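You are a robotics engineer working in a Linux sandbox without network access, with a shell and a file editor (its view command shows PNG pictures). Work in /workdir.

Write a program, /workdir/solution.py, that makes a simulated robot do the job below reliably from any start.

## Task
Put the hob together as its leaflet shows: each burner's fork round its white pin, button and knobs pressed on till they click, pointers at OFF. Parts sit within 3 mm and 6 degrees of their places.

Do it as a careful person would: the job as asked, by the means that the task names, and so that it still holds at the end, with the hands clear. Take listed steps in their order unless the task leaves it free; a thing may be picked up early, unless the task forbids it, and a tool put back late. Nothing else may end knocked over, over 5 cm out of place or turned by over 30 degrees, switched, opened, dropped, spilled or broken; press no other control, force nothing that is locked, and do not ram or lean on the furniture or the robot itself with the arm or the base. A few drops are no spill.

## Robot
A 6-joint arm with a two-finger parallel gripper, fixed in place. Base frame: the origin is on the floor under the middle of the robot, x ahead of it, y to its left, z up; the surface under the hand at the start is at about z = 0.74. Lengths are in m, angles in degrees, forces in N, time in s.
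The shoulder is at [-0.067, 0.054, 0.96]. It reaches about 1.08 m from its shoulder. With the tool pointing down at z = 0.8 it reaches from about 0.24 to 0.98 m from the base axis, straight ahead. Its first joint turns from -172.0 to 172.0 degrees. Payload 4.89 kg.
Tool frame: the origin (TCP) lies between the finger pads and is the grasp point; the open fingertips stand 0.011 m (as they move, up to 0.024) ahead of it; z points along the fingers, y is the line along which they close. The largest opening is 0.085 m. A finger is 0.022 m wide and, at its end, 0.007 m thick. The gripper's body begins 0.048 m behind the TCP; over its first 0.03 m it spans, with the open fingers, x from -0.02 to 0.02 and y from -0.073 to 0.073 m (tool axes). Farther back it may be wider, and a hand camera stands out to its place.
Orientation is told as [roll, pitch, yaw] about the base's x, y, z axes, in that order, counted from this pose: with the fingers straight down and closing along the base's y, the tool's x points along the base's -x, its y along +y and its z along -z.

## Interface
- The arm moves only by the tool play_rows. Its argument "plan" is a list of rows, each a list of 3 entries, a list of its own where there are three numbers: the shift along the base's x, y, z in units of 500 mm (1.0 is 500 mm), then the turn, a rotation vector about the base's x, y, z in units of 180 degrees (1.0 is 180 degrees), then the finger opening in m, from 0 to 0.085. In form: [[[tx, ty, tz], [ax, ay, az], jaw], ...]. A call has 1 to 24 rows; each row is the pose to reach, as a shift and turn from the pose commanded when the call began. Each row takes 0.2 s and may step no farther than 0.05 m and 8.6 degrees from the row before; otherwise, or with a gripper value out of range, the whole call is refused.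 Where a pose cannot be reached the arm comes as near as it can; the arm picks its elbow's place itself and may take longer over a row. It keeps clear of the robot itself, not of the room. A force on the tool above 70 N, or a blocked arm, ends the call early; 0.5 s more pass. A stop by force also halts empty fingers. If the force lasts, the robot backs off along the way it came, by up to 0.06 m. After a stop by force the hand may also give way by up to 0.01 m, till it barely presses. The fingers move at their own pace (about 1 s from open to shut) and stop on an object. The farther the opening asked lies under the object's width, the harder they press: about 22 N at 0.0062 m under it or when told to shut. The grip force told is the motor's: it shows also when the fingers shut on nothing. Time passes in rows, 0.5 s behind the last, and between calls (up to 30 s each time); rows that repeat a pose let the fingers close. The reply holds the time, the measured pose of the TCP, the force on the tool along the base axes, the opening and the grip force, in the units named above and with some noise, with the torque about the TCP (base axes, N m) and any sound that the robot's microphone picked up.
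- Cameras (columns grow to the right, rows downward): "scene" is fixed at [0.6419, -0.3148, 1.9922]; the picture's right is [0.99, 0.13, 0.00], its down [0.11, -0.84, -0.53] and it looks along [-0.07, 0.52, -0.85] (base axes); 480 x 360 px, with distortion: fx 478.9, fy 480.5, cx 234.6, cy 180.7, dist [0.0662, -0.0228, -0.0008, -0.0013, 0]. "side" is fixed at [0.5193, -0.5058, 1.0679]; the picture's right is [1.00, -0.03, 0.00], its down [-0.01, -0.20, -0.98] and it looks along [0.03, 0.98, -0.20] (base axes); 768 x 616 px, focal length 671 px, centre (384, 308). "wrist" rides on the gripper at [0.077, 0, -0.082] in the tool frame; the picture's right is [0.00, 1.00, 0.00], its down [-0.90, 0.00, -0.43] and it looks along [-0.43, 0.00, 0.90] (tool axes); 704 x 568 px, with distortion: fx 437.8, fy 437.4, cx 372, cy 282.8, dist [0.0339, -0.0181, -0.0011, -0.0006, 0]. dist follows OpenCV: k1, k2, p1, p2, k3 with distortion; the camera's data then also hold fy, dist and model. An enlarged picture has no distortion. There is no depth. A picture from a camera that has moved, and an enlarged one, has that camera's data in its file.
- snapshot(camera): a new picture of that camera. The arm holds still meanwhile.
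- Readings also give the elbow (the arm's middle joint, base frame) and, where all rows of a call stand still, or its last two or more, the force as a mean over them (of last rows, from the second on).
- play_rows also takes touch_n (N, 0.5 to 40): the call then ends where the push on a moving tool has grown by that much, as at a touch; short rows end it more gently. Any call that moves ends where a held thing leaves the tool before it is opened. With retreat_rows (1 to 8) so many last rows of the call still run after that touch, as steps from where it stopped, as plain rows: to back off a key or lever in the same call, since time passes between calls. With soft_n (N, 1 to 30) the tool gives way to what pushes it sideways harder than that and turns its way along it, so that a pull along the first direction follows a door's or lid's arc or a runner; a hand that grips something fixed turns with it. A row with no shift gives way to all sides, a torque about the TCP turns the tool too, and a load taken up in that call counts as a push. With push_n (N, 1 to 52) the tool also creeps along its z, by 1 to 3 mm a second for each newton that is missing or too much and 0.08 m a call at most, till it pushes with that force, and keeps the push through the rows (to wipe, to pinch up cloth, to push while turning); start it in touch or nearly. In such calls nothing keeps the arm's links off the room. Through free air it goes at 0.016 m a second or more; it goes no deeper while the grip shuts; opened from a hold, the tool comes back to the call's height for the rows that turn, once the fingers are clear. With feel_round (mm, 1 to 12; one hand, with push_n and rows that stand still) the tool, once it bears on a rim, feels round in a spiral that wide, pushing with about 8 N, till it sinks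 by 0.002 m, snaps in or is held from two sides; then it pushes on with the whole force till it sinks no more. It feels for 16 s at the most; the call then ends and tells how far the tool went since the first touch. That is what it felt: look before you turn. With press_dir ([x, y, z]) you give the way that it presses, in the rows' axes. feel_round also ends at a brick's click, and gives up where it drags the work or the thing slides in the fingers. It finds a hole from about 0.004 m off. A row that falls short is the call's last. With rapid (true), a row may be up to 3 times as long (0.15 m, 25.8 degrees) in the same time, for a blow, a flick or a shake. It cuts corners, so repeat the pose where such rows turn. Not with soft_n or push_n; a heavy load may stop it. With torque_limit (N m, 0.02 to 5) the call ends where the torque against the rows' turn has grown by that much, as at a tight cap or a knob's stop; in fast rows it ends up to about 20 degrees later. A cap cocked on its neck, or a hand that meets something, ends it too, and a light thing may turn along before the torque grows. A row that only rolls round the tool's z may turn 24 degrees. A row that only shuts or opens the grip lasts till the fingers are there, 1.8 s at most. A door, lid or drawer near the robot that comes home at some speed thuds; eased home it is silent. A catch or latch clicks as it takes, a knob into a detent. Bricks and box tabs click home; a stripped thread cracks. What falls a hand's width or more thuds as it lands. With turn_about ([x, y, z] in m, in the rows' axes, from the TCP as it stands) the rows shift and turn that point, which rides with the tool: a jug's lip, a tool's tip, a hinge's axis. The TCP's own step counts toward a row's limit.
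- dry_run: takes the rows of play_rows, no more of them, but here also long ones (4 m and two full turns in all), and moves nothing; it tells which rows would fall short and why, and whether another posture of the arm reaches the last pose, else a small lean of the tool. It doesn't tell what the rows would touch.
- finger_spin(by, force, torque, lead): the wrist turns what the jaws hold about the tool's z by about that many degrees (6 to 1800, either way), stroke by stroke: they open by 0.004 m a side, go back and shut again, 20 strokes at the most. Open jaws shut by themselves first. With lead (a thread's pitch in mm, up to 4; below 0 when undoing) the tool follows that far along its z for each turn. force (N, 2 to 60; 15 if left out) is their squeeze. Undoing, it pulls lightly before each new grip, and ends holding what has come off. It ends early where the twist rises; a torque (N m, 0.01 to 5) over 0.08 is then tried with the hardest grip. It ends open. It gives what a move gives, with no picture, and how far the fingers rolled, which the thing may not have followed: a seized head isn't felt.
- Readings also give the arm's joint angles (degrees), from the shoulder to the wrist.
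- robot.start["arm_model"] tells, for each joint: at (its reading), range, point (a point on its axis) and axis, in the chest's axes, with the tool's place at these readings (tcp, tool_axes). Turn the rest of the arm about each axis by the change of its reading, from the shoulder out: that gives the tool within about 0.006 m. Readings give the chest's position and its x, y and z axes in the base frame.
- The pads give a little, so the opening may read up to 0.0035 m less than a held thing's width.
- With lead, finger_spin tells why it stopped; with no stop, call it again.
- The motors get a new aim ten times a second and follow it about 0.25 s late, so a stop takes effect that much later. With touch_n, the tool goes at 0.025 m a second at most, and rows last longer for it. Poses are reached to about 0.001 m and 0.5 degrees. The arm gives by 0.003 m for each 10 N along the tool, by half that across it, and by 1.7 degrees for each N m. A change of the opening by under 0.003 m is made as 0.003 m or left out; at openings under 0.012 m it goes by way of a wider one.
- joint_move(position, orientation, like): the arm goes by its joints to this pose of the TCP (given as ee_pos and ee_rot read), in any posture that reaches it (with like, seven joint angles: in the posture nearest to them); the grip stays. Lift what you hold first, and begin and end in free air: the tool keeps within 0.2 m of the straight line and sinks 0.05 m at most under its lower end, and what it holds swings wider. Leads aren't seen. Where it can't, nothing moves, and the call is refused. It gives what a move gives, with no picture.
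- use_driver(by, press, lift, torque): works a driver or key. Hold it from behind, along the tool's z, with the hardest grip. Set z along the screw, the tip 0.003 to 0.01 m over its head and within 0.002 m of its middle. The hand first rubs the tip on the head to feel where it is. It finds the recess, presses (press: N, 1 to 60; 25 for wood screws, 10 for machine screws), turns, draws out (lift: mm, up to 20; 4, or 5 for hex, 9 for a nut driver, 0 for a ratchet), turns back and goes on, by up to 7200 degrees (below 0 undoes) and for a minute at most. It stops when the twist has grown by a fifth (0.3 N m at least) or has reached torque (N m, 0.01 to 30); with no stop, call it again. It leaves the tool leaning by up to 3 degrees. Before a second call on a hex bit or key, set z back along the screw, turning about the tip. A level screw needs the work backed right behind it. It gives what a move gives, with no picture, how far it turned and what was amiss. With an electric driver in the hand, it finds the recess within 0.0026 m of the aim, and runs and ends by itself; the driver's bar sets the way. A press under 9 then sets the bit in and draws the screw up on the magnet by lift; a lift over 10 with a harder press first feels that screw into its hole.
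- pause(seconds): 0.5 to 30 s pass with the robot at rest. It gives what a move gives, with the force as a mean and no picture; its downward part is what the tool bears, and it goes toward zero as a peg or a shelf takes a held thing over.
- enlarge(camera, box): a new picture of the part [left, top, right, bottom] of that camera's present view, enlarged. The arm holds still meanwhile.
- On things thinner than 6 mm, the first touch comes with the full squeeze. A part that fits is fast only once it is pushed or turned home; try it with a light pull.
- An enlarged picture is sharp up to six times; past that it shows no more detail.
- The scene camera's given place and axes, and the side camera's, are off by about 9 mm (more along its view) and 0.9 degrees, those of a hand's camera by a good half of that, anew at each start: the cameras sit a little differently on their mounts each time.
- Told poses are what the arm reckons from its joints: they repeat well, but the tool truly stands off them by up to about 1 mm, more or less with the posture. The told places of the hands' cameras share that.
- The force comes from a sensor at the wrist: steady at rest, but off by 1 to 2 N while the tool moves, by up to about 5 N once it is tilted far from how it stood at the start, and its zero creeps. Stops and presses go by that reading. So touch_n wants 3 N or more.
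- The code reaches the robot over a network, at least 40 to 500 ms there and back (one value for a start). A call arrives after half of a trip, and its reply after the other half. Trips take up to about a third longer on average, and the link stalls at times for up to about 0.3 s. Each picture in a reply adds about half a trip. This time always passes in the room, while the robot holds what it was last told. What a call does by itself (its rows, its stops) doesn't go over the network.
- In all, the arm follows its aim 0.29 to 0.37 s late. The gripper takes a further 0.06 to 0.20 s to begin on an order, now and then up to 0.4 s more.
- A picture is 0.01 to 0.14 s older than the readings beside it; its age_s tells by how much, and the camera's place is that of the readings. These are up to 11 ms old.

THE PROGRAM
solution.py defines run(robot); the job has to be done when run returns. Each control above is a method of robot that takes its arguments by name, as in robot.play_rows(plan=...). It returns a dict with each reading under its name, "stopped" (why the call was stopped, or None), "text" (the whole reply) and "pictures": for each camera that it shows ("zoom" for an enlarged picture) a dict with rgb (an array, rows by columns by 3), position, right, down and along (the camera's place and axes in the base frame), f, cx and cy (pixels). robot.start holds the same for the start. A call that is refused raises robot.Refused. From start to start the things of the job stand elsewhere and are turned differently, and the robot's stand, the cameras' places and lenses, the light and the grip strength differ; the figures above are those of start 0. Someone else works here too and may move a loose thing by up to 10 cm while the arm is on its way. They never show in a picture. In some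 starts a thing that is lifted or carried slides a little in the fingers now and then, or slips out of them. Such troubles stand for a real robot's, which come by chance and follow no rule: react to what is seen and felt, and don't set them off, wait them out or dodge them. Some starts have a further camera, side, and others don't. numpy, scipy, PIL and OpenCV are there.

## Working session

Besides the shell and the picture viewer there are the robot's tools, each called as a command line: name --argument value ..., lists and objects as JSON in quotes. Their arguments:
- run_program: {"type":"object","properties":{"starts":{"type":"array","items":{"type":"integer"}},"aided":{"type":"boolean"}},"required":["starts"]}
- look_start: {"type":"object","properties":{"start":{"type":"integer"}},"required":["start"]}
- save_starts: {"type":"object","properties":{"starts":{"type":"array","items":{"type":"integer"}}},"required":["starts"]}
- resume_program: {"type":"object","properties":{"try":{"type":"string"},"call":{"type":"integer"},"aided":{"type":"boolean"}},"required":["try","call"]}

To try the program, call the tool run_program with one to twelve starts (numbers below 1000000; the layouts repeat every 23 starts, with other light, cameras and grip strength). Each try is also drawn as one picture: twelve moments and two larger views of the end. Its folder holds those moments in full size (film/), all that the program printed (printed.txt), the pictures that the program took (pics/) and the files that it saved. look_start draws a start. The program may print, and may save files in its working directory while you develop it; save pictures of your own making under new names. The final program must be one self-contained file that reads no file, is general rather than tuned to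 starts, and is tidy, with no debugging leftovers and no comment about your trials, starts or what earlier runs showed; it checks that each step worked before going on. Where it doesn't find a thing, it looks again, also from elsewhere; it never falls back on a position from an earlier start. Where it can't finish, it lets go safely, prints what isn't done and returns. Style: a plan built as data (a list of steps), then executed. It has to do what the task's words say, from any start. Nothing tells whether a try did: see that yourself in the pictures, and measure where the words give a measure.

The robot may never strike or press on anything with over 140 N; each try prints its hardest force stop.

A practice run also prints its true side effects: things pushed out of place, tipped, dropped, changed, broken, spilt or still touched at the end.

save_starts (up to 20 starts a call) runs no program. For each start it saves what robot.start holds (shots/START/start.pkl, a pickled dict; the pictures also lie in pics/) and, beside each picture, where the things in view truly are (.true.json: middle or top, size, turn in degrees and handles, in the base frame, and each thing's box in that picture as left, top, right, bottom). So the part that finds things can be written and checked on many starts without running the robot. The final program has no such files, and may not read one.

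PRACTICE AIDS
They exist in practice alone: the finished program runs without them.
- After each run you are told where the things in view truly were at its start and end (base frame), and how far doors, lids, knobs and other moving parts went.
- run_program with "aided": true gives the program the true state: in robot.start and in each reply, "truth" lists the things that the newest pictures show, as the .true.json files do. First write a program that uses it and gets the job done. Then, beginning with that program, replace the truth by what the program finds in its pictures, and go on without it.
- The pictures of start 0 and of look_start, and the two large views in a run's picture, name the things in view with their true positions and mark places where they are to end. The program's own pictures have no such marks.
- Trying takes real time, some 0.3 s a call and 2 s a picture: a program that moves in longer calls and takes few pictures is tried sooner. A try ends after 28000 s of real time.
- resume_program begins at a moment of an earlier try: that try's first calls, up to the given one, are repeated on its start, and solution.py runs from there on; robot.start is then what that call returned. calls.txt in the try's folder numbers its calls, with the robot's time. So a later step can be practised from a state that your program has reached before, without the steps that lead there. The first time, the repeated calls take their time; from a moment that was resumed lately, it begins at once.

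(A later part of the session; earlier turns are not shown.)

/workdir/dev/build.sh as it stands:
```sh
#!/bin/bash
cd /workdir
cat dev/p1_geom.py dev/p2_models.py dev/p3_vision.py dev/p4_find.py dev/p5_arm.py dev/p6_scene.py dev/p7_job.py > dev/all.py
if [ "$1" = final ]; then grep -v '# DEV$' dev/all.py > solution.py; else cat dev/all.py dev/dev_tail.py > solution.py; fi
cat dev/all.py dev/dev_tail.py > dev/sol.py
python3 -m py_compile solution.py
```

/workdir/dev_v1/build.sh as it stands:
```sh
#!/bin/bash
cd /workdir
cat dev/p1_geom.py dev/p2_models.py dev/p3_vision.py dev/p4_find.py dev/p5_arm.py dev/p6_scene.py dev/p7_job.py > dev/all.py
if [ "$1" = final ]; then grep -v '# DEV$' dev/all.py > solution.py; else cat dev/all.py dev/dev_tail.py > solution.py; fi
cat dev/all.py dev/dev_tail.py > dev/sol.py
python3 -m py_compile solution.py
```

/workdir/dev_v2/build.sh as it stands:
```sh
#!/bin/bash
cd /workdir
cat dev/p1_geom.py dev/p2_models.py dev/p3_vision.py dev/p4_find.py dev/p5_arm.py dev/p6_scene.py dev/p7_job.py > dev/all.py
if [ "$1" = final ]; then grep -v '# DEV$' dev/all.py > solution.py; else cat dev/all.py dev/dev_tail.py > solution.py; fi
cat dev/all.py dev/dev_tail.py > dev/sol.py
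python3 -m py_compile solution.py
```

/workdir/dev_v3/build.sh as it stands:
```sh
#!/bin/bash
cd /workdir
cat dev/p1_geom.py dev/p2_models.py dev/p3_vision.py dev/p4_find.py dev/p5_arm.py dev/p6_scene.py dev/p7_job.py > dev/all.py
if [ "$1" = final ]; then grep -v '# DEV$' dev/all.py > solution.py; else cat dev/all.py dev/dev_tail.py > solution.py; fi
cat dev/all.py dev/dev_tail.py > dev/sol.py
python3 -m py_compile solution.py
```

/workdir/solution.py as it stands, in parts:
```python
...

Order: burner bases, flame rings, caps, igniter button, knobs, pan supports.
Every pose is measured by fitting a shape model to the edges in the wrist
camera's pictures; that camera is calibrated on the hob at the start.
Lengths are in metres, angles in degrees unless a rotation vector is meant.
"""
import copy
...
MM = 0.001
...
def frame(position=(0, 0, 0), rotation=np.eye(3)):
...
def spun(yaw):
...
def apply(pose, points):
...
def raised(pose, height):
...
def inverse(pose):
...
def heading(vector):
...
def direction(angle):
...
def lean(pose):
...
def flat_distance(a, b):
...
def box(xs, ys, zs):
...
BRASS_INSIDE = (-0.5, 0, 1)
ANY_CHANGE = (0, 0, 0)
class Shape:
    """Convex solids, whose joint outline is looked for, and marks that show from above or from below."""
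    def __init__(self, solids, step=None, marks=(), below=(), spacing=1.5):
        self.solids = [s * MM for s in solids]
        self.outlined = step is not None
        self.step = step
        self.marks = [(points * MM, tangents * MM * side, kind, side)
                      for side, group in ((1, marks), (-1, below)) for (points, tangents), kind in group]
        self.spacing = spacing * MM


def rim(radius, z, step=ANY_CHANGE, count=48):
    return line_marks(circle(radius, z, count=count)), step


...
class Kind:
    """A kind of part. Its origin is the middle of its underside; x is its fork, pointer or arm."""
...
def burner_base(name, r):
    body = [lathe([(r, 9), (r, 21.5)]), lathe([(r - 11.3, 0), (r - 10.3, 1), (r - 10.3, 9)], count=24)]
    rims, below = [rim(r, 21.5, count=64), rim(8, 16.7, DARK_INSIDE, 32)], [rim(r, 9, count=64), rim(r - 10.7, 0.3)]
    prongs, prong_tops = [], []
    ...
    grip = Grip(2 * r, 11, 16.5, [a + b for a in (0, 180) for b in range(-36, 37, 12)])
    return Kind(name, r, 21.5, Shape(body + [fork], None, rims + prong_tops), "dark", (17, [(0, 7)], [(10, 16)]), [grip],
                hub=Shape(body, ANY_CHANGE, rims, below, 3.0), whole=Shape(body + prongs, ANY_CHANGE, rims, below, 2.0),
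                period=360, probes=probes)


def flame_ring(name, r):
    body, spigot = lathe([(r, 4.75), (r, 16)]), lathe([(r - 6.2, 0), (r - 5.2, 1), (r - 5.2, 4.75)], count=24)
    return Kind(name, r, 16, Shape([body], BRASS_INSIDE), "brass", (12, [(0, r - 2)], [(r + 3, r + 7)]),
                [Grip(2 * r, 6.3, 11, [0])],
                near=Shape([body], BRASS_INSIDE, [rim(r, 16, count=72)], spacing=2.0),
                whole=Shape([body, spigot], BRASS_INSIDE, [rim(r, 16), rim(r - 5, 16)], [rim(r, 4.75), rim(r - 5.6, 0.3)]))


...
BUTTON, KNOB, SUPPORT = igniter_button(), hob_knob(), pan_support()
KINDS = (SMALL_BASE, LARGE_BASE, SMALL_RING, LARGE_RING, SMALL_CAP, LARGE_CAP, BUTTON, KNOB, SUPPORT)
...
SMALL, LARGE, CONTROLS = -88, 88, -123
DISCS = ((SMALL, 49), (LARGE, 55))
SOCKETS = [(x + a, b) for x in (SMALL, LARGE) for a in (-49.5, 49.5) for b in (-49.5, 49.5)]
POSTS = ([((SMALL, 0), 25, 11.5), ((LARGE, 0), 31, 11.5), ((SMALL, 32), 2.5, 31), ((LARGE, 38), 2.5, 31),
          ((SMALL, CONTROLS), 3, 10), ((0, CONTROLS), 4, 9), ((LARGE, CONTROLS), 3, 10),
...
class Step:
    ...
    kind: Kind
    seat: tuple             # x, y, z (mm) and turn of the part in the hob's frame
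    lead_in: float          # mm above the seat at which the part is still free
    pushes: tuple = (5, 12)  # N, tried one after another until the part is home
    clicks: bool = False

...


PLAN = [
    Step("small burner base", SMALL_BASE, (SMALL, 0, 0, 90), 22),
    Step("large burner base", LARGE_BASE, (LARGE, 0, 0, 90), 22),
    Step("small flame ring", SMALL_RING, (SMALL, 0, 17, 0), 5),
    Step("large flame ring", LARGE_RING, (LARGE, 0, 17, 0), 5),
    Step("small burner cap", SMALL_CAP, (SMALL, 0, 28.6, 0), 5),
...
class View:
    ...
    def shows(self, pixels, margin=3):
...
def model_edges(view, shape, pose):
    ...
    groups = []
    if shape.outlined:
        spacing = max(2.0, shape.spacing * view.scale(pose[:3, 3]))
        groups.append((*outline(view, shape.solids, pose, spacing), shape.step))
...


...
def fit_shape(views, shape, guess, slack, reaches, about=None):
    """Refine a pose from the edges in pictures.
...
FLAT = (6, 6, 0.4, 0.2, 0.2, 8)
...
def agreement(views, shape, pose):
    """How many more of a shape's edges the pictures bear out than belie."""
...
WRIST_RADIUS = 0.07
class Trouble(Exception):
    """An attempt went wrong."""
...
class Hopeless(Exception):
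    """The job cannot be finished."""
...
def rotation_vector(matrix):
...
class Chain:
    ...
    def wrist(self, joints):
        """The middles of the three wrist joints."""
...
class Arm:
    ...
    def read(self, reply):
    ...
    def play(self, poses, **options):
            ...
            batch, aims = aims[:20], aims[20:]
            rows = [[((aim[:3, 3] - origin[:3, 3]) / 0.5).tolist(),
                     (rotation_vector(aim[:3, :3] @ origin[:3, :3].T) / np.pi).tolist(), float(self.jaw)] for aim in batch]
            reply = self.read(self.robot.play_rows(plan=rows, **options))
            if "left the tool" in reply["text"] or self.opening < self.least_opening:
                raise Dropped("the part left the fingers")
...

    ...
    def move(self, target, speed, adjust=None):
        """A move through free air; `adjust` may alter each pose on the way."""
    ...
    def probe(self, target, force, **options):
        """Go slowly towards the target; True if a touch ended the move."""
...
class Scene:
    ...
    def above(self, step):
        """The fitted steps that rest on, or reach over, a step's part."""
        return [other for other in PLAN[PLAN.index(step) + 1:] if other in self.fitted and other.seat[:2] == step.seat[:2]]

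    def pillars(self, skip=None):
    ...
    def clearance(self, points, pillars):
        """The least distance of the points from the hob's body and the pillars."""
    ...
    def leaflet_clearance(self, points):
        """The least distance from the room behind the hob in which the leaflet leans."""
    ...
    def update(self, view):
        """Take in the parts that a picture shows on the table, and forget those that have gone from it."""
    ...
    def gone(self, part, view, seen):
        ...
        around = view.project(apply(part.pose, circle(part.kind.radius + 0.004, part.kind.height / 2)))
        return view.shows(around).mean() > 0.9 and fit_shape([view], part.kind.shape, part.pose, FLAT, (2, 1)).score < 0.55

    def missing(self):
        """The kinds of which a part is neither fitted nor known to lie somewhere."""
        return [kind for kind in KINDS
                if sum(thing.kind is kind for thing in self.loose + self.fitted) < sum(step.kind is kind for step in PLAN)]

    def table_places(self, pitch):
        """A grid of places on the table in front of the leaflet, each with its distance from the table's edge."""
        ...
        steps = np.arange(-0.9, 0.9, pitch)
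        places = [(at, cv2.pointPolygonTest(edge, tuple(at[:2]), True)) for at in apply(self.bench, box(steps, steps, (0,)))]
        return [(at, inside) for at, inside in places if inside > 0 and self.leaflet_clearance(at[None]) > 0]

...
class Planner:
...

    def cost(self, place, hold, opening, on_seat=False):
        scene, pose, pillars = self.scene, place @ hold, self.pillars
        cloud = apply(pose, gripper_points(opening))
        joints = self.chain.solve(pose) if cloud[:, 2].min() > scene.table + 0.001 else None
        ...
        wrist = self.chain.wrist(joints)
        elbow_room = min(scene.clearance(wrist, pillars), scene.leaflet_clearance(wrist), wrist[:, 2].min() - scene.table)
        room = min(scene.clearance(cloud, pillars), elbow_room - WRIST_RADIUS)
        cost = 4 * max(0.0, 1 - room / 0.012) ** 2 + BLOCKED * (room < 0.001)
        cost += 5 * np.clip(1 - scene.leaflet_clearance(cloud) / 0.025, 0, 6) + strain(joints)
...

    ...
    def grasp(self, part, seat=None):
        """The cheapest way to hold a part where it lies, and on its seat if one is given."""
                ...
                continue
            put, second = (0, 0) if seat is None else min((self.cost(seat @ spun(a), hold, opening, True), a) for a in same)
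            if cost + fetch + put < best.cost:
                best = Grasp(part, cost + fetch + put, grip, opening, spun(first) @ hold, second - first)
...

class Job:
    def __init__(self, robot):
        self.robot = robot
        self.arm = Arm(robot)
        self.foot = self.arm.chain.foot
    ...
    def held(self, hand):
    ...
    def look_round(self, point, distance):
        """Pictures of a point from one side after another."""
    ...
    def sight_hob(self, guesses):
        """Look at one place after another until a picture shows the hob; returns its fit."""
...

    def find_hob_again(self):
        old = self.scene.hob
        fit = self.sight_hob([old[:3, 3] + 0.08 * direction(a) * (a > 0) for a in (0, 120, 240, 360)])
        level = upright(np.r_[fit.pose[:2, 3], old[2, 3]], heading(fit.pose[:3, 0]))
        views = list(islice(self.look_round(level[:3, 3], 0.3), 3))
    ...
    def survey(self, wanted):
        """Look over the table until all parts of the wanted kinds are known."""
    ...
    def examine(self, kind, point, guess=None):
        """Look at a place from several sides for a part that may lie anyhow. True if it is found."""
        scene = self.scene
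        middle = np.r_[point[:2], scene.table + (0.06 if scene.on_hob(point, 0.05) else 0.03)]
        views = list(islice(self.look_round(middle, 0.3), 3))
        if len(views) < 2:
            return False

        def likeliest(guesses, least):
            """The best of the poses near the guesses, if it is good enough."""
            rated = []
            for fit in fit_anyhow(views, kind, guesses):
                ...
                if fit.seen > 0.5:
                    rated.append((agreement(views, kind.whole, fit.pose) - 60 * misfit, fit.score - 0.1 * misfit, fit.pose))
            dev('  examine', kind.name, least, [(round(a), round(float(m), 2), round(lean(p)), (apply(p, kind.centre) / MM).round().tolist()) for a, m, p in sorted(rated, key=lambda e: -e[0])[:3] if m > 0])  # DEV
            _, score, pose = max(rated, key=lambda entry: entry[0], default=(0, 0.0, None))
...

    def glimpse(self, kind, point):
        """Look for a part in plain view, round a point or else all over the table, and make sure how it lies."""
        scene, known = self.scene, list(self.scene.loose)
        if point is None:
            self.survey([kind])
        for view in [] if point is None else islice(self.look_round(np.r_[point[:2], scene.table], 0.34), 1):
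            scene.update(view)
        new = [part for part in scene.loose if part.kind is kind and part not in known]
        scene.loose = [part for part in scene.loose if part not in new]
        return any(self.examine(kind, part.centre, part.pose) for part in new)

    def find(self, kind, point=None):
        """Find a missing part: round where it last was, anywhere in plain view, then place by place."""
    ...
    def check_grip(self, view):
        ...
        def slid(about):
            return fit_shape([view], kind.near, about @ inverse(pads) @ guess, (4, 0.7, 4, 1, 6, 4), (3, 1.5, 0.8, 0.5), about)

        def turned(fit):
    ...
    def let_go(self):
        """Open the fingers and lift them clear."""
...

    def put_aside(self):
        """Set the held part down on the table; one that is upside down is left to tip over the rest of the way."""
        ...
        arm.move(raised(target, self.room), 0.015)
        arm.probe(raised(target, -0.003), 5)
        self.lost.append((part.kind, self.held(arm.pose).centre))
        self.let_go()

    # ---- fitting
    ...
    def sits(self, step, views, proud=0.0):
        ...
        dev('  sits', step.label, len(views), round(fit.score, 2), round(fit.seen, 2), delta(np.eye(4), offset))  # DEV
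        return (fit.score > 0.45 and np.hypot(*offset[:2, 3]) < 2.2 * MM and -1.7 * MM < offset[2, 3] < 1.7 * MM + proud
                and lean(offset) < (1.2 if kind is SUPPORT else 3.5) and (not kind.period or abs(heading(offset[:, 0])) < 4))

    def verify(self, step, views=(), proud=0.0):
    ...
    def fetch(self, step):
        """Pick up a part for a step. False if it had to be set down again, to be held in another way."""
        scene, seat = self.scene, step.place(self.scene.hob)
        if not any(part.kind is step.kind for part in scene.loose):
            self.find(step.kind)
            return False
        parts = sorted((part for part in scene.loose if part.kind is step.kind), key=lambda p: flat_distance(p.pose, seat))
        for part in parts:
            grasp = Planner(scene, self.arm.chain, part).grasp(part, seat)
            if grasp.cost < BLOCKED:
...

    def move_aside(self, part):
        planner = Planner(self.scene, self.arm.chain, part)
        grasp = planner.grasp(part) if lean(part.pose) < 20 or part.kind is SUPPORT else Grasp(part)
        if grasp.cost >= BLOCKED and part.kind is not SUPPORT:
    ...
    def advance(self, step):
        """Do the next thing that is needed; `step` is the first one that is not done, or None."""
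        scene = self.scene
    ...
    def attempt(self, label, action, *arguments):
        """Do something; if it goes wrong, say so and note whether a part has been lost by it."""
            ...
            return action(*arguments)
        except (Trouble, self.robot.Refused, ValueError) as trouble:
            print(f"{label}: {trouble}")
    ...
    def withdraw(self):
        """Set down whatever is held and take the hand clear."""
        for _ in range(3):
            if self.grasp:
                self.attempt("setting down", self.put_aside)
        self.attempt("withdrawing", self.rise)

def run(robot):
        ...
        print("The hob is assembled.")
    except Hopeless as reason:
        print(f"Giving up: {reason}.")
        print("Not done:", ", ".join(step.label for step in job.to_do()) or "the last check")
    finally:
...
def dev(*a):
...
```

```bash
cd /workdir; cat > /tmp/edit.py <<'E'
def sub(name, old, new):
    path = f'/workdir/dev/{name}.py'
    s = open(path).read()
    assert s.count(old) == 1, (name, s.count(old), old)
    open(path, 'w').write(s.replace(old, new))

sub('p1_geom', '''Order: burner bases, flame rings, caps, igniter button, knobs, pan supports.
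Every pose is measured by fitting a shape model to the edges in the wrist
camera's pictures; that camera is calibrated on the hob at the start.
Lengths are in metres, angles in degrees unless a rotation vector is meant.
''', '''PLAN lists the steps: burner bases, flame rings, caps, igniter button, knobs, pan supports.
Job carries them out: it picks a part up, measures how it sits in the fingers, pushes it onto its
seat, lets go and looks whether it is home. A part that has moved or fallen is looked for again.

Every pose is measured by fitting a shape model to the edges in the wrist camera's pictures;
that camera is first calibrated on the hob. Poses are 4 x 4 matrices in the robot's base frame.
Lengths are in metres unless mm are named, angles in degrees unless a rotation vector is meant.
''')

sub('p2_models', '''    return Kind(name, r, 21.5, Shape(body + [fork], None, rims + prong_tops), "dark", (17, [(0, 7)], [(10, 16)]), [grip],
                hub=Shape(body, ANY_CHANGE, rims, below, 3.0), whole=Shape(body + prongs, ANY_CHANGE, rims, below, 2.0),
                period=360, probes=probes)
''', '''    shape = Shape(body + [fork], None, rims + prong_tops)
    return Kind(name, r, 21.5, shape, "dark", (17, [(0, 7)], [(10, 16)]), [grip], period=360, probes=probes,
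                hub=Shape(body, ANY_CHANGE, rims, below, 3.0),
                whole=Shape(body + prongs, ANY_CHANGE, rims, below, 2.0))
''')
sub('p2_models', '''    return Kind(name, r, 16, Shape([body], BRASS_INSIDE), "brass",''', '''    rims, below = [rim(r, 16), rim(r - 5, 16)], [rim(r, 4.75), rim(r - 5.6, 0.3)]
    return Kind(name, r, 16, Shape([body], BRASS_INSIDE), "brass",''')
sub('p2_models', '''BRASS_INSIDE, [rim(r, 16), rim(r - 5, 16)], [rim(r, 4.75), rim(r - 5.6, 0.3)]))''', '''BRASS_INSIDE, rims, below))''')
sub('p2_models', '''        self.outlined = step is not None
        self.step = step
''', '''        self.step = step        # across the outline; None if the outline is not looked for
''')
sub('p3_vision', '    if shape.outlined:\n', '    if shape.step is not None:\n')
sub('p2_models', '''def rim(radius, z, step=ANY_CHANGE, count=48):
''', '''def rim(radius, z, step=ANY_CHANGE, count=48):
    """A round mark."""
''')
sub('p2_models', '''POSTS = (''', '''# What stands out from the hob, as place, radius and top: jets, pins, stems, gas inlet and sockets.
POSTS = (''')
sub('p2_models', '''DISCS = ((SMALL, 49), (LARGE, 55))
SOCKETS = [(x + a, b) for x in (SMALL, LARGE) for a in (-49.5, 49.5) for b in (-49.5, 49.5)]
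''', '''DISCS = ((SMALL, 49), (LARGE, 55))      # the dark plates round the burners
SOCKETS = [(x + a, b) for x in (SMALL, LARGE) for a in (-49.5, 49.5) for b in (-49.5, 49.5)]
''')
sub('p2_models', '''    seat: tuple             # x, y, z (mm) and turn of the part in the hob's frame
    lead_in: float          # mm above the seat at which the part is still free
    pushes: tuple = (5, 12)  # N, tried one after another until the part is home
''', '''    seat: tuple                 # x, y, z (mm) and turn of the part in the hob's frame
    lead_in: float              # mm above the seat at which the part is still free
    pushes: tuple = (5, 12)     # N, tried one after another until the part is home
''')

sub('p5_arm', '''            rows = [[((aim[:3, 3] - origin[:3, 3]) / 0.5).tolist(),
                     (rotation_vector(aim[:3, :3] @ origin[:3, :3].T) / np.pi).tolist(), float(self.jaw)] for aim in batch]
''', '''            rows = [[((aim[:3, 3] - origin[:3, 3]) / 0.5).tolist(),
                     (rotation_vector(aim[:3, :3] @ origin[:3, :3].T) / np.pi).tolist(),
                     float(self.jaw)] for aim in batch]
''')

sub('p6_scene', '''        return [other for other in PLAN[PLAN.index(step) + 1:] if other in self.fitted and other.seat[:2] == step.seat[:2]]
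''', '''        later = PLAN[PLAN.index(step) + 1:]
        return [other for other in later if other in self.fitted and other.seat[:2] == step.seat[:2]]
''')
sub('p6_scene', '''        return view.shows(around).mean() > 0.9 and fit_shape([view], part.kind.shape, part.pose, FLAT, (2, 1)).score < 0.55
''', '''        in_view = view.shows(around).mean() > 0.9
        return in_view and fit_shape([view], part.kind.shape, part.pose, FLAT, (2, 1)).score < 0.55
''')
sub('p6_scene', '''        return [kind for kind in KINDS
                if sum(thing.kind is kind for thing in self.loose + self.fitted) < sum(step.kind is kind for step in PLAN)]
''', '''        known, needed = ([thing.kind for thing in things] for things in (self.loose + self.fitted, PLAN))
        return [kind for kind in KINDS if known.count(kind) < needed.count(kind)]
''')
sub('p6_scene', '''        places = [(at, cv2.pointPolygonTest(edge, tuple(at[:2]), True)) for at in apply(self.bench, box(steps, steps, (0,)))]
''', '''        grid = apply(self.bench, box(steps, steps, (0,)))
        places = [(at, cv2.pointPolygonTest(edge, tuple(at[:2]), True)) for at in grid]
''')

sub('p7_job', '''        elbow_room = min(scene.clearance(wrist, pillars), scene.leaflet_clearance(wrist), wrist[:, 2].min() - scene.table)
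        room = min(scene.clearance(cloud, pillars), elbow_room - WRIST_RADIUS)
''', '''        wrist_room = min(scene.clearance(wrist, pillars), scene.leaflet_clearance(wrist),
                         wrist[:, 2].min() - scene.table)
        room = min(scene.clearance(cloud, pillars), wrist_room - WRIST_RADIUS)
''')
sub('p7_job', '''    def cost(self, place, hold, opening, on_seat=False):
''', '''    def cost(self, place, hold, opening, on_seat=False):
        """What it costs to hold a part at `place`, with the tool at `hold` in the part's frame."""
''')
sub('p7_job', '''            put, second = (0, 0) if seat is None else min((self.cost(seat @ spun(a), hold, opening, True), a) for a in same)
''', '''            put, second = 0, 0
            if seat is not None:
                put, second = min((self.cost(seat @ spun(a), hold, opening, True), a) for a in same)
''')
sub('p7_job', '''                    rated.append((agreement(views, kind.whole, fit.pose) - 60 * misfit, fit.score - 0.1 * misfit, fit.pose))
''', '''                    evidence = agreement(views, kind.whole, fit.pose) - 60 * misfit
                    rated.append((evidence, fit.score - 0.1 * misfit, fit.pose))
''')
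sub('p7_job', '''        if point is None:
            self.survey([kind])
        for view in [] if point is None else islice(self.look_round(np.r_[point[:2], scene.table], 0.34), 1):
            scene.update(view)
''', '''        if point is None:
            self.survey([kind])
        else:
            view = next(self.look_round(np.r_[point[:2], scene.table], 0.34), None)
            if view:
                scene.update(view)
''')
sub('p7_job', '''    def glimpse(self, kind, point):''', '''    def glimpse(self, kind, point=None):''')
sub('p7_job', '''        scene = self.scene
        if point is not None and (self.glimpse(kind, point) or self.examine(kind, point)) or self.glimpse(kind, None):
            return
        last = scene.hob[:3, 3] if point is None else point
        for place, _ in sorted(scene.table_places(0.15), key=lambda entry: np.linalg.norm(entry[0] - last)):
            if self.glimpse(kind, place) or self.examine(kind, place):
                return
        raise Hopeless(f"the {kind.name} was not found")
''', '''        def found_near(place):
            return self.glimpse(kind, place) or self.examine(kind, place)

        if point is not None and found_near(point):
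            return
        if self.glimpse(kind):
            return
        last = self.scene.hob[:3, 3] if point is None else point
        places = sorted((at for at, _ in self.scene.table_places(0.15)), key=lambda at: np.linalg.norm(at - last))
        if not any(found_near(place) for place in places):
            raise Hopeless(f"the {kind.name} was not found")
''')
sub('p7_job', '''            return fit_shape([view], kind.near, about @ inverse(pads) @ guess, (4, 0.7, 4, 1, 6, 4), (3, 1.5, 0.8, 0.5), about)
''', '''            pose = about @ inverse(pads) @ guess
            return fit_shape([view], kind.near, pose, (4, 0.7, 4, 1, 6, 4), (3, 1.5, 0.8, 0.5), about)
''')
sub('p7_job', '''        return (fit.score > 0.45 and np.hypot(*offset[:2, 3]) < 2.2 * MM and -1.7 * MM < offset[2, 3] < 1.7 * MM + proud
                and lean(offset) < (1.2 if kind is SUPPORT else 3.5) and (not kind.period or abs(heading(offset[:, 0])) < 4))
''', '''        in_place = np.hypot(*offset[:2, 3]) < 2.2 * MM and -1.7 * MM < offset[2, 3] < 1.7 * MM + proud
        level = lean(offset) < (1.2 if kind is SUPPORT else 3.5)
        turned_right = not kind.period or abs(heading(offset[:, 0])) < 4
        return fit.score > 0.45 and in_place and level and turned_right
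''')
sub('p7_job', '''        if not any(part.kind is step.kind for part in scene.loose):
            self.find(step.kind)
            return False
        parts = sorted((part for part in scene.loose if part.kind is step.kind), key=lambda p: flat_distance(p.pose, seat))
        for part in parts:
''', '''        parts = [part for part in scene.loose if part.kind is step.kind]
        if not parts:
            self.find(step.kind)
            return False
        parts.sort(key=lambda part: flat_distance(part.pose, seat))
        for part in parts:
''')
sub('p7_job', '''        """Pick up a part for a step. False if it had to be set down again, to be held in another way."""''',
 '''        """Pick up a part for a step. False if it first had to be looked for, or moved to where it can be held."""''')
sub('p7_job', '''    def move_aside(self, part):
''', '''    def move_aside(self, part):
        """Take a part from where it lies, however it lies, and stand it on a free place."""
''')
sub('p7_job', '''        """Do the next thing that is needed; `step` is the first one that is not done, or None."""''',
 '''        """Do the next thing needed for `step`, the first that is not done (or None). True when nothing is left."""''')
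sub('p7_job', '''    def put_aside(self):''', '''    def lower(self, target):
        """Lower the held part towards a pose of the tool until it touches, and let go."""
        self.arm.probe(target, 5)
        self.lost.append((self.grasp.part.kind, self.held(self.arm.pose).centre))
        self.let_go()

    def put_aside(self):''')
sub('p7_job', '''        arm.probe(raised(target, -0.003), 5)
        self.lost.append((part.kind, self.held(arm.pose).centre))
        self.let_go()
''', '''        self.lower(raised(target, -0.003))
''')
sub('p7_job', '''        """Set down whatever is held and take the hand clear."""
        for _ in range(3):
            if self.grasp:
                self.attempt("setting down", self.put_aside)
''', '''        """Set down whatever is held, on a free place or else straight below, and take the hand clear."""
        for _ in range(2):
            if self.grasp:
                self.attempt("setting down", self.put_aside)
        if self.grasp:
            here = self.arm.pose
            self.attempt("setting down", self.lower, raised(here, self.scene.table - here[2, 3]))
''')
sub('p7_job', '''    def find_hob_again(self):
''', '''    def find_hob_again(self):
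        """Measure the hob's pose anew after it has been moved."""
''')
sub('p7_job', '''        fit = self.sight_hob([old[:3, 3] + 0.08 * direction(a) * (a > 0) for a in (0, 120, 240, 360)])
''', '''        fit = self.sight_hob([old[:3, 3]] + [old[:3, 3] + 0.08 * direction(angle) for angle in (120, 240, 0)])
''')
sub('p7_job', '''class Job:
''', '''class Job:
    """Carries out the plan, and puts right what goes wrong on the way."""

''')
sub('p7_job', '''    except Hopeless as reason:
        print(f"Giving up: {reason}.")
''', '''    except Hopeless as reason:
        print(f"Giving up ({reason}).")
''')
sub('p7_job', '''        except (Trouble, self.robot.Refused, ValueError) as trouble:''', '''        except (Trouble, self.robot.Refused, ValueError, cv2.error) as trouble:''')
E
python3 /tmp/edit.py && dev/build.sh final && awk 'length>120' solution.py; grep -n "DEV\|dev(\|_REC\|open(\|pickle\|delta(" solution.py; wc solution.py; grep -n '#' solution.py | grep -v '^\S*# ---' | cut -c1-150
```

```text
 1774 10636 84896 solution.py
108:# Colour steps met when an edge is crossed outwards, as weights of red, green and blue.
121:        self.step = step        # across the outline; None if the outline is not looked for
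149:    patch: tuple            # height, then the rings that show the colour and those that don't
151:    hub: Shape = None       # the round portion alone
152:    near: Shape = None      # with the details that show only from close by
153:    whole: Shape = None     # with the underside, for a part that may lie anyhow
154:    period: float = 0.0     # the turn after which it looks the same; 0 if round
155:    probes: tuple = None    # points that tell its turn: inside, beside, colour weights
162:        self.overhang = self.radius + self.grips[0].radius      # how far it reaches out from the fingers
241:# The hob's origin is on its top, midway between the burners; y points to the pins and to OFF.
246:DISCS = ((SMALL, 49), (LARGE, 55))      # the dark plates round the burners
248:# What stands out from the hob, as place, radius and top: jets, pins, stems, gas inlet and sockets.
298:    seat: tuple                 # x, y, z (mm) and turn of the part in the hob's frame
299:    lead_in: float              # mm above the seat at which the part is still free
300:    pushes: tuple = (5, 12)     # N, tried one after another until the part is home
486:    score: float = 0.0      # the share of the visible edges that agree with the pictures
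487:    seen: float = 0.0       # the share of the edges that are visible
852:        self.least_opening = -1.0       # below this the fingers have lost what they held
1014:        self.loose = []         # parts
1015:        self.fitted = []        # steps
1016:        self.failures = []      # poses of the tool in which something went wrong
1017:        self.bare = set()       # x, y in cm at which the table's top has been seen
1021:        # The bench frame: on the table under the hob, with x leading away from the robot to the leaflet.
1149:BLOCKED = 30.0                              # the cost from which on a pose is not used
1150:SPARES = ((0.012, 0.0), (0.005, 3.0))       # how much wider than the part the fingers may open, and at what cost
1151:PAD_SHIFTS = np.array([(7, 0), (5, 3), (4, 5.5), (3, 7.5)]) * MM    # past the pinch, and to its upper side
1159:    opening: float = 0.0        # of the fingers, while they come and go
1160:    hold: np.ndarray = None     # the tool's pose in the part's frame
1161:    spin: float = 0.0           # the part's turn on its seat, among the equally good ones
1275:ROUNDS = 30         # of looking, moving and trying that any one step may take
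1276:NUDGES = [(0, 0), (0, 0), (1.3, 0), (-1.3, 0), (0, 1.3), (0, -1.3)]     # mm, for one try at a seat after another
1287:        self.grasp = None       # by which a part is held
1288:        self.in_hand = None     # the held part's pose in the tool frame
1289:        self.room = 0.0         # to be left under the held part
1290:        self.lost = []          # kinds of part to look for, each with the place where it last was
1291:        self.disturbed = False  # whether something may have fallen on the fitted parts
1293:    # ---- getting about
1341:    # ---- the hob
1397:    # ---- finding the parts
1469:    # ---- picking up and putting down
1556:    # ---- fitting
1673:    # ---- carrying out the plan
```

```bash
cd /workdir; cat dev/x_misc.py
```

```text
_push, _fit_on = Job.push_home, Job.fit_on
_N = {}


def _fit2(job, step):
    k = PLAN.index(step); _N[k] = _N.get(k, 0) + 1
    if k == 3 and _N[k] == 1:
        dev('FAULT hob shifted'); job.scene.hob = job.scene.hob @ upright((0.04, -0.05, 0), 9)
    _fit_on(job, step)


def _push2(job, step, seat):
    k = PLAN.index(step); first = _N[k] == 1; arm = job.arm
    _N[k, 'p'] = _N.get((k, 'p'), 0) + 1
    if k in (0, 7) and _N[k, 'p'] == 1:
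        dev('FAULT aim'); seat = frame((0.004, 0.002, 0)) @ seat
    if k == 9 and first:
        dev('FAULT aim'); seat = frame((0.006, 0.005, 0)) @ seat
    if k in (1, 4) and first:
        dev('FAULT askew')
        seat = frame((0.005, 0, 0)) @ seat @ spun(14)
        arm.move(raised(seat, (step.lead_in + 4) * MM) @ inverse(job.in_hand), 0.015)
        arm.probe(seat @ inverse(job.in_hand), 4)
        return True
    if k in (6, 8) and first:
        dev('FAULT no click')
        arm.clicked = False
        arm.move(raised(seat, (step.lead_in + 4) * MM) @ inverse(job.in_hand), 0.015)
        arm.probe(raised(seat, 0.0035) @ inverse(job.in_hand), 4)
        return True
    return _push(job, step, seat)


Job.push_home, Job.fit_on = _push2, _fit2
```

```bash
cd /workdir; cat > dev/x_last.py <<'E'


_push, _fit_on, _aside = Job.push_home, Job.fit_on, Job.put_aside
_N = {}


def _fit2(job, step):
    k = PLAN.index(step); _N[k] = _N.get(k, 0) + 1
    if k == 10:
        dev('FAULT give up holding'); _N['broken'] = True
        raise Hopeless("injected")
    _fit_on(job, step)


def _aside2(job):
    if _N.get('broken'):
        raise Trouble("injected")
    _aside(job)


def _push2(job, step, seat):
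    k = PLAN.index(step); first = _N[k] == 1; arm = job.arm
    if k in (6, 7, 8) and first:
        dev('FAULT no click')
        arm.clicked = False
        arm.move(raised(seat, (step.lead_in + 4) * MM) @ inverse(job.in_hand), 0.015)
        arm.probe(raised(seat, {6: 0.003, 7: 0.002, 8: 0.0035}[k]) @ inverse(job.in_hand), 4)
        return True
    return _push(job, step, seat)


Job.push_home, Job.fit_on, Job.put_aside = _push2, _fit2, _aside2
E
dev/build.sh; cat dev/x_last.py >> solution.py; python3 -m py_compile solution.py && echo ok
```

```text
ok
```

run_program --starts '[8,27,30]'

```text
start 8: the program ran to its end; ended at 435 s after 253 calls; force stops 0; side effects: none; picture: runs/021_start8/film.png
truly, at the start (base frame, m): tabletop hob middle [0.631, 0.618, 0.783], turned -45.0 degrees; small burner base middle [0.676, 0.282, 0.751], turned -159.0 degrees; small flame ring middle [0.223, 0.88, 0.748], turned 107.0 degrees; small burner cap middle [0.323, 0.763, 0.747], turned 138.0 degrees; pan support middle [0.487, 0.909, 0.766], turned 9.0 degrees; large burner base middle [0.326, 0.601, 0.751], turned -37.0 degrees; large flame ring middle [0.768, 0.223, 0.748], turned -155.0 degrees; large burner cap middle [0.731, 0.358, 0.747], turned -122.0 degrees; pan support middle [0.914, 0.436, 0.766], turned 71.0 degrees; hob knob middle [0.41, 0.542, 0.753], turned -99.0 degrees; hob knob middle [0.595, 0.331, 0.753], turned 159.0 degrees; igniter button middle [0.629, 0.38, 0.748], turned 18.0 degrees
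truly, at the end (base frame, m): tabletop hob middle [0.631, 0.618, 0.783], turned -45.0 degrees; small burner base middle [0.591, 0.703, 0.806], turned -45.0 degrees; small flame ring middle [0.586, 0.698, 0.82], turned 77.0 degrees; small burner cap middle [0.586, 0.698, 0.83], turned 122.0 degrees; pan support middle [0.587, 0.698, 0.821], turned -46.0 degrees; large burner base middle [0.716, 0.578, 0.806], turned -45.0 degrees; large flame ring middle [0.711, 0.573, 0.82], turned -128.0 degrees; large burner cap middle [0.711, 0.573, 0.83], turned -95.0 degrees; pan support middle [0.914, 0.437, 0.766], turned 71.0 degrees; hob knob middle [0.499, 0.612, 0.809], turned -45.0 degrees; hob knob middle [0.623, 0.487, 0.809], turned -45.0 degrees; igniter button middle [0.561, 0.549, 0.804], turned 2.0 degrees; hob leaflet middle [0.851, 0.851, 0.873], turned -45.0 degrees
Giving up (injected).
Not done: pan support of the large burner
setting down: injected
setting down: injected
real 246 cpu 37

start 27: the program ran to its end; ended at 473 s after 286 calls; force stops 0; side effects: none; picture: runs/021_start27/film.png
truly, at the start (base frame, m): tabletop hob middle [0.485, 0.632, 0.783], turned -48.0 degrees; small burner base middle [0.671, 0.328, 0.751], turned 127.0 degrees; small flame ring middle [0.149, 0.851, 0.748], turned -75.0 degrees; small burner cap middle [0.165, 0.626, 0.747], turned 112.0 degrees; pan support middle [0.317, 0.933, 0.766], turned 14.0 degrees; large burner base middle [0.093, 0.713, 0.751], turned -154.0 degrees; large flame ring middle [0.68, 0.161, 0.748], turned 52.0 degrees; large burner cap middle [0.538, 0.315, 0.747], turned -30.0 degrees; pan support middle [0.811, 0.463, 0.766], turned -153.0 degrees;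 hob knob middle [0.258, 0.547, 0.753], turned -133.0 degrees; hob knob middle [0.433, 0.413, 0.753], turned -120.0 degrees; igniter button middle [0.334, 0.481, 0.748], turned -35.0 degrees
truly, at the end (base frame, m): tabletop hob middle [0.485, 0.632, 0.783], turned -48.0 degrees; small burner base middle [0.45, 0.718, 0.806], turned -48.0 degrees; small flame ring middle [0.444, 0.714, 0.82], turned -95.0 degrees; small burner cap middle [0.444, 0.714, 0.83], turned 109.0 degrees; pan support middle [0.445, 0.714, 0.821], turned 42.0 degrees; large burner base middle [0.568, 0.589, 0.806], turned -48.0 degrees; large flame ring middle [0.563, 0.584, 0.82], turned 95.0 degrees; large burner cap middle [0.563, 0.584, 0.83], turned -1.0 degrees; pan support middle [0.807, 0.463, 0.766], turned -157.0 degrees; hob knob middle [0.353, 0.631, 0.809], turned -47.0 degrees; hob knob middle [0.472, 0.501, 0.809], turned -47.0 degrees; igniter button middle [0.413, 0.566, 0.804], turned -38.0 degrees; hob leaflet middle [0.694, 0.826, 0.873], turned -38.0 degrees
pan support of the large burner: the part left the fingers
Giving up (injected).
Not done: pan support of the large burner
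setting down: injected
setting down: injected
real 273 cpu 45

start 30: the program ran to its end; ended at 558 s after 319 calls; force stops 0; side effects: none; picture: runs/021_start30/film.png
truly, at the start (base frame, m): tabletop hob middle [0.53, 0.672, 0.783], turned -45.0 degrees; small burner base middle [0.601, 0.398, 0.751], turned -63.0 degrees; small flame ring middle [0.164, 0.944, 0.748], turned 180.0 degrees; small burner cap middle [0.21, 0.853, 0.747], turned 89.0 degrees; pan support middle [0.369, 0.968, 0.766], turned -8.0 degrees; large burner base middle [0.231, 0.74, 0.751], turned 3.0 degrees; large flame ring middle [0.716, 0.414, 0.748], turned 167.0 degrees; large burner cap middle [0.649, 0.326, 0.747], turned 20.0 degrees; pan support middle [0.807, 0.533, 0.766], turned 145.0 degrees; hob knob middle [0.29, 0.616, 0.753], turned -51.0 degrees; hob knob middle [0.484, 0.445, 0.753], turned -57.0 degrees; igniter button middle [0.389, 0.566, 0.748], turned 19.0 degrees
truly, at the end (base frame, m): tabletop hob middle [0.53, 0.672, 0.783], turned -45.0 degrees; small burner base middle [0.491, 0.757, 0.806], turned -45.0 degrees; small flame ring middle [0.486, 0.752, 0.82], turned 137.0 degrees; small burner cap middle [0.486, 0.752, 0.83], turned 59.0 degrees; pan support middle [0.486, 0.752, 0.821], turned 45.0 degrees; large burner base middle [0.615, 0.632, 0.806], turned -45.0 degrees; large flame ring middle [0.61, 0.627, 0.82], turned -173.0 degrees; large burner cap middle [0.61, 0.627, 0.83], turned 50.0 degrees; pan support middle [0.807, 0.532, 0.766], turned 145.0 degrees; hob knob middle [0.399, 0.665, 0.809], turned -46.0 degrees; hob knob middle [0.523, 0.54, 0.809], turned -44.0 degrees; igniter button middle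 [0.461, 0.602, 0.804], turned 18.0 degrees; hob leaflet middle [0.757, 0.902, 0.873], turned -44.0 degrees
large flame ring: the part left the fingers
pan support of the small burner: the part left the fingers
Giving up (injected).
Not done: pan support of the large burner
setting down: injected
setting down: injected
real 351 cpu 84
```

```bash
cd /workdir; for s in 8 27 30; do echo == $s; grep -A7 "FAULT no click" runs/021_start$s/log.txt | cut -c1-150; done; echo; grep -B6 -A32 "TROUBLE" runs/021_start30/log.txt | tail -60 | cut -c1-230
```

```text
== 8
[152] FAULT no click
[159]   sits igniter button 2 0.88 1.0 d(-0.1 0.2 1.8 | 0.8 -0.3 0.8)
[162]     ! 272.7 snap stopped in row 6: the force on the tool changed by [0.5616, 0.5488, 0.8364] 0.0
[162]   press 10 1.2 True
[166]   sits igniter button 2 0.89 1.0 d(-0.3 0.3 0.8 | 1.0 -0.2 0.5)
[166] left knob
[166]  pick knob [409.27 541.81 740.1 ] lean 0 yaw -8 tilt 0 open 0.0247 cost 0.17
[168]   seen d(0.3 0.3 -0.0 | 0.0 0.0 -0.4)
--
[178] FAULT no click
[185]   sits left knob 2 0.89 1.0 d(-0.4 -0.2 1.5 | -0.4 0.6 -0.0)
[188]   press 10 1.4 False
[189]     ! 317.6 snap stopped in row 5: the force on the tool changed by [0.4991, 0.6115, 0.8464] 0.0
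[189]   press 20 0.3 True
[193]   sits left knob 2 0.87 0.88 d(-0.3 0.2 -0.3 | -0.4 0.9 0.3)
[193] right knob
[193]  pick knob [595.06 331.18 739.61] lean 0 yaw -111 tilt 0 open 0.0247 cost 0.99
--
[207] FAULT no click
[214]   sits right knob 2 0.89 1.0 d(-0.5 -0.2 1.6 | -0.4 0.7 0.2)
[217]   press 10 1.2 False
[218]     ! 368.6 snap stopped in row 5: the force on the tool changed by [0.6231, 0.4864, 0.8463] 0.0
[218]   press 20 0.2 True
[222]   sits right knob 2 0.81 0.89 d(-0.2 0.1 -0.3 | -0.5 0.1 0.1)
[222] pan support of the small burner
[222]  pick pan support [486.78 908.61 739.84] lean 0 yaw 54 tilt 21 open 0.0176 cost 1.68
== 27
[155] FAULT no click
[162]   sits igniter button 2 0.9 1.0 d(-0.1 0.2 1.9 | -0.2 0.2 -0.6)
[165]     ! 264.9 snap stopped in row 6: the force on the tool changed by [0.4125, 0.5671, 0.837] 0.0
[165]   press 10 1.2 True
[169]   sits igniter button 2 0.88 1.0 d(-0.1 -0.2 0.8 | -1.0 0.5 -1.2)
[169] left knob
[169]  pick knob [257.23 546.42 740.3 ] lean 0 yaw -43 tilt 0 open 0.0247 cost 0.58
[172]   seen d(-0.2 1.2 0.0 | 0.1 0.1 -0.6)
--
[182] FAULT no click
[189]   sits left knob 2 0.82 1.0 d(-0.6 -0.3 0.9 | -0.5 0.5 0.3)
[192]   press 10 1.7 False
[193]     ! 311.3 snap stopped in row 5: the force on the tool changed by [0.3525, 0.6318, 0.8472] 0.0
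[193]   press 20 0.5 True
[197]   sits left knob 2 0.89 0.91 d(-0.4 -0.1 0.2 | -0.4 0.4 0.5)
[197] right knob
[199] survey -0.03 -0.35 missing []
--
[218] FAULT no click
[225]   sits right knob 2 0.88 1.0 d(-0.5 -0.2 1.1 | -0.6 0.7 0.4)
[228]   press 10 1.6 False
[229]     ! 371.2 snap stopped in row 5: the force on the tool changed by [0.4721, 0.502, 0.8471] 0.0
[229]   press 20 0.4 True
[233]   sits right knob 2 0.86 0.92 d(-0.4 0.1 -0.3 | -0.6 0.6 0.6)
[233] pan support of the small burner
[233]  pick pan support [316.07 932.44 740.17] lean 0 yaw 59 tilt 14 open 0.0176 cost 1.09
== 30
[175] FAULT no click
[182]   sits igniter button 2 0.87 1.0 d(-0.2 -0.4 2.3 | 1.0 0.8 0.1)
[185]     ! 299.2 snap stopped in row 6: the force on the tool changed by [0.4613, 0.6035, 0.8363] 0.0
[185]   press 10 1.3 True
[189]   sits igniter button 2 0.89 1.0 d(0.2 -0.4 0.6 | 0.4 0.4 -0.5)
[189] left knob
[189]  pick knob [290.1  616.   739.69] lean 0 yaw 40 tilt 0 open 0.0247 cost 0.02
[191]   seen d(-0.7 0.6 -0.3 | 0.0 0.1 -0.4)
--
[201] FAULT no click
[208]   sits left knob 2 0.89 1.0 d(-1.3 -0.2 1.5 | -0.4 0.2 -0.4)
[211]   press 10 1.4 False
[212]     ! 339.9 snap stopped in row 5: the force on the tool changed by [0.3992, 0.666, 0.8461] 0.0
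[212]   press 20 0.2 True
[216]   sits left knob 2 0.88 0.91 d(-0.9 -0.3 0.2 | -0.4 0.6 -0.2)
[216] right knob
[216]  pick knob [482.97 444.59 739.43] lean 0 yaw 32 tilt 0 open 0.0247 cost 0.0
--
[228] FAULT no click
[235]   sits right knob 2 0.91 1.0 d(-0.4 -0.3 1.4 | -0.4 0.4 1.3)
[238]   press 10 1.6 False
[239]     ! 380.2 snap stopped in row 5: the force on the tool changed by [0.5231, 0.5408, 0.8462] 0.0
[239]   press 20 0.3 True
[243]   sits right knob 2 0.87 0.91 d(-0.5 -0.4 -0.0 | -0.8 0.7 1.6)
[243] pan support of the small burner
[243]  pick pan support [369.74 969.24 739.18] lean 0 yaw 37 tilt 28 open 0.0176 cost 2.53

[125]   sits large flame ring 2 0.81 1.0 d(-0.4 -0.7 0.4 | -0.3 -0.1 -1.1)
[125] small burner cap
[125]  pick small burner cap [210.53 854.51 739.25] lean 0 yaw 76 tilt 0 open 0.057999999999999996 cost 0.0
[127]   seen d(-0.0 -0.8 0.2 | 0.0 0.0 0.0)
[129]   close 0.93 1.0 d(-0.1 -0.0 0.1 | 0.0 0.0 -0.5)
[131]   width 45.6
[133]   grip 0.99 0.71 d(0.3 -0.5 -0.4 | -0.3 -0.1 0.1)
[135]   grip 1.0 0.7 d(-0.0 -0.0 0.0 | 0.0 -0.1 0.0)
[135]   hob 1.0 0.52 d(-0.5 -0.4 0.0 | 0.0 0.0 0.0)
[137]   grip 0.99 0.7 d(-0.0 -0.0 0.0 | -0.0 0.0 0.0)
[139]   push 5 d(0.4 0.3 -0.3 | -0.1 0.0 -0.2) [-0.3  0.1  0.3] False
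[144]   sits small burner cap 2 0.84 1.0 d(-0.3 -0.6 0.4 | -0.5 -0.5 -0.1)
[144] large burner cap
[144]  pick large burner cap [648.66 326.19 738.78] lean 0 yaw 15 tilt 0 open 0.07 cost 0.0
--
[243]  pick pan support [369.74 969.24 739.18] lean 0 yaw 37 tilt 28 open 0.0176 cost 2.53
[245]   seen d(-0.3 -0.1 0.3 | 0.0 -0.1 -0.2)
[247]   close 0.89 0.93 d(0.1 -0.2 0.2 | 0.1 -0.0 0.0)
[249]   width 5.5
[251]   grip 0.9 0.7 d(0.1 -0.3 -0.4 | 0.1 0.2 -0.3)
[252]     ! 403.5 None stopped in row 12: the held thing left the tool; t [0.4859, 0.7044, 0.9458] 0.0
[252] TROUBLE the part left the fingers
[252] pan support of the small burner
[261]   examine pan support 0.55 [(750, 0.82, 0, [480.0, 736.0, 821.0]), (748, 0.83, 0, [480.0, 736.0, 821.0]), (725, 0.81, 0, [480.0, 736.0, 821.0])]
[261] pan support of the small burner
[261]  pick pan support [479.87 736.13 794.44] lean 0 yaw -268 tilt 0 open 0.0176 cost 0.11
[263]   seen d(0.0 0.0 0.0 | 0.0 0.0 0.0)
[265]   close 0.76 0.76 d(0.1 -0.1 0.1 | 0.2 -0.2 -0.1)
[267]   width 5.5
[268]  aside pan support [255.23 849.79 765.78] lean 0 hand 0
[273] pan support of the small burner
[282]   examine pan support 0.72 [(995, 0.94, 0, [255.0, 851.0, 765.0])]
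[282] pan support of the small burner
[289]   hob 1.0 0.83 d(0.0 -0.4 -0.1 | 0.0 0.1 -0.0)
[289]   hob 1.0 0.95 d(-0.3 -0.1 0.2 | 0.0 0.0 0.0)
[289]   hob 1.0 0.91 d(0.0 -0.2 -0.0 | 0.1 0.0 0.0)
[289]   sits small burner cap 3 0.81 1.0 d(-0.2 -0.2 0.2 | -0.9 0.7 -0.2)
[289]   sits large burner cap 3 0.64 0.96 d(0.4 -0.0 -0.4 | -0.6 0.2 -0.7)
[289]   sits igniter button 3 0.89 1.0 d(0.1 -0.4 0.5 | -0.4 -0.2 -0.2)
[289]   sits left knob 3 0.83 0.96 d(-0.2 -0.3 -0.3 | -0.3 -0.1 -1.5)
[289]   sits right knob 3 0.88 0.9 d(-0.3 0.0 -0.4 | 0.2 -0.1 0.2)
[289] pan support of the small burner
[289]  pick pan support [254.63 850.65 739.25] lean 0 yaw 45 tilt 0 open 0.0176 cost 0.13
[291]   seen d(0.1 -0.1 -0.1 | -0.1 0.0 -0.1)
[293]   close 0.87 0.76 d(-0.0 0.1 0.1 | 0.0 -0.0 0.0)
[295]   width 5.5
[297]   grip 0.85 0.5 d(0.2 -0.6 -0.3 | -0.1 -0.1 -0.2)
[299]   grip 0.75 0.51 d(0.0 0.1 0.1 | 0.2 0.1 -0.1)
[299]   hob 1.0 0.47 d(-0.1 -0.3 0.0 | 0.0 0.0 0.0)
[301]   grip 0.8 0.5 d(-0.0 0.0 -0.0 | 0.1 0.2 0.2)
[303]   push 5 d(0.1 0.4 -0.5 | 0.3 -0.0 0.1) [-0.9  0.2 -2.4] False
[308]   sits pan support of the small burner 2 0.78 0.88 d(-0.4 0.5 -0.2 | 0.1 0.1 0.1)
[308] pan support of the large burner
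[308]  pick pan support [807.63 532.61 738.94] lean 0 yaw 10 tilt 0 open 0.0176 cost 0.4
[310]   seen d(-0.4 0.2 0.2 | -0.1 -0.1 -0.0)
[312]   close 0.84 0.75 d(-0.2 -0.1 -0.2 | -0.0 -0.0 0.0)
[314]   width 5.5
[315] FAULT give up holding
[315] TROUBLE injected
[315] TROUBLE injected
```

```bash
cd /workdir; dev/build.sh final; grep -c "DEV\|dev(\|_REC\|pickle" solution.py; md5sum solution.py; tail -22 solution.py
```

```text
0
1682027a154b2e0b8fdda6829a8e0352  solution.py

    def withdraw(self):
        """Set down whatever is held, on a free place or else straight below, and take the hand clear."""
        for _ in range(2):
            if self.grasp:
                self.attempt("setting down", self.put_aside)
        if self.grasp:
            here = self.arm.pose
            self.attempt("setting down", self.lower, raised(here, self.scene.table - here[2, 3]))
        self.attempt("withdrawing", self.rise)


def run(robot):
    job = Job(robot)
    try:
        job.carry_out()
        print("The hob is assembled.")
    except Hopeless as reason:
        print(f"Giving up ({reason}).")
        print("Not done:", ", ".join(step.label for step in job.to_do()) or "the last check")
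    finally:
        job.withdraw()
```

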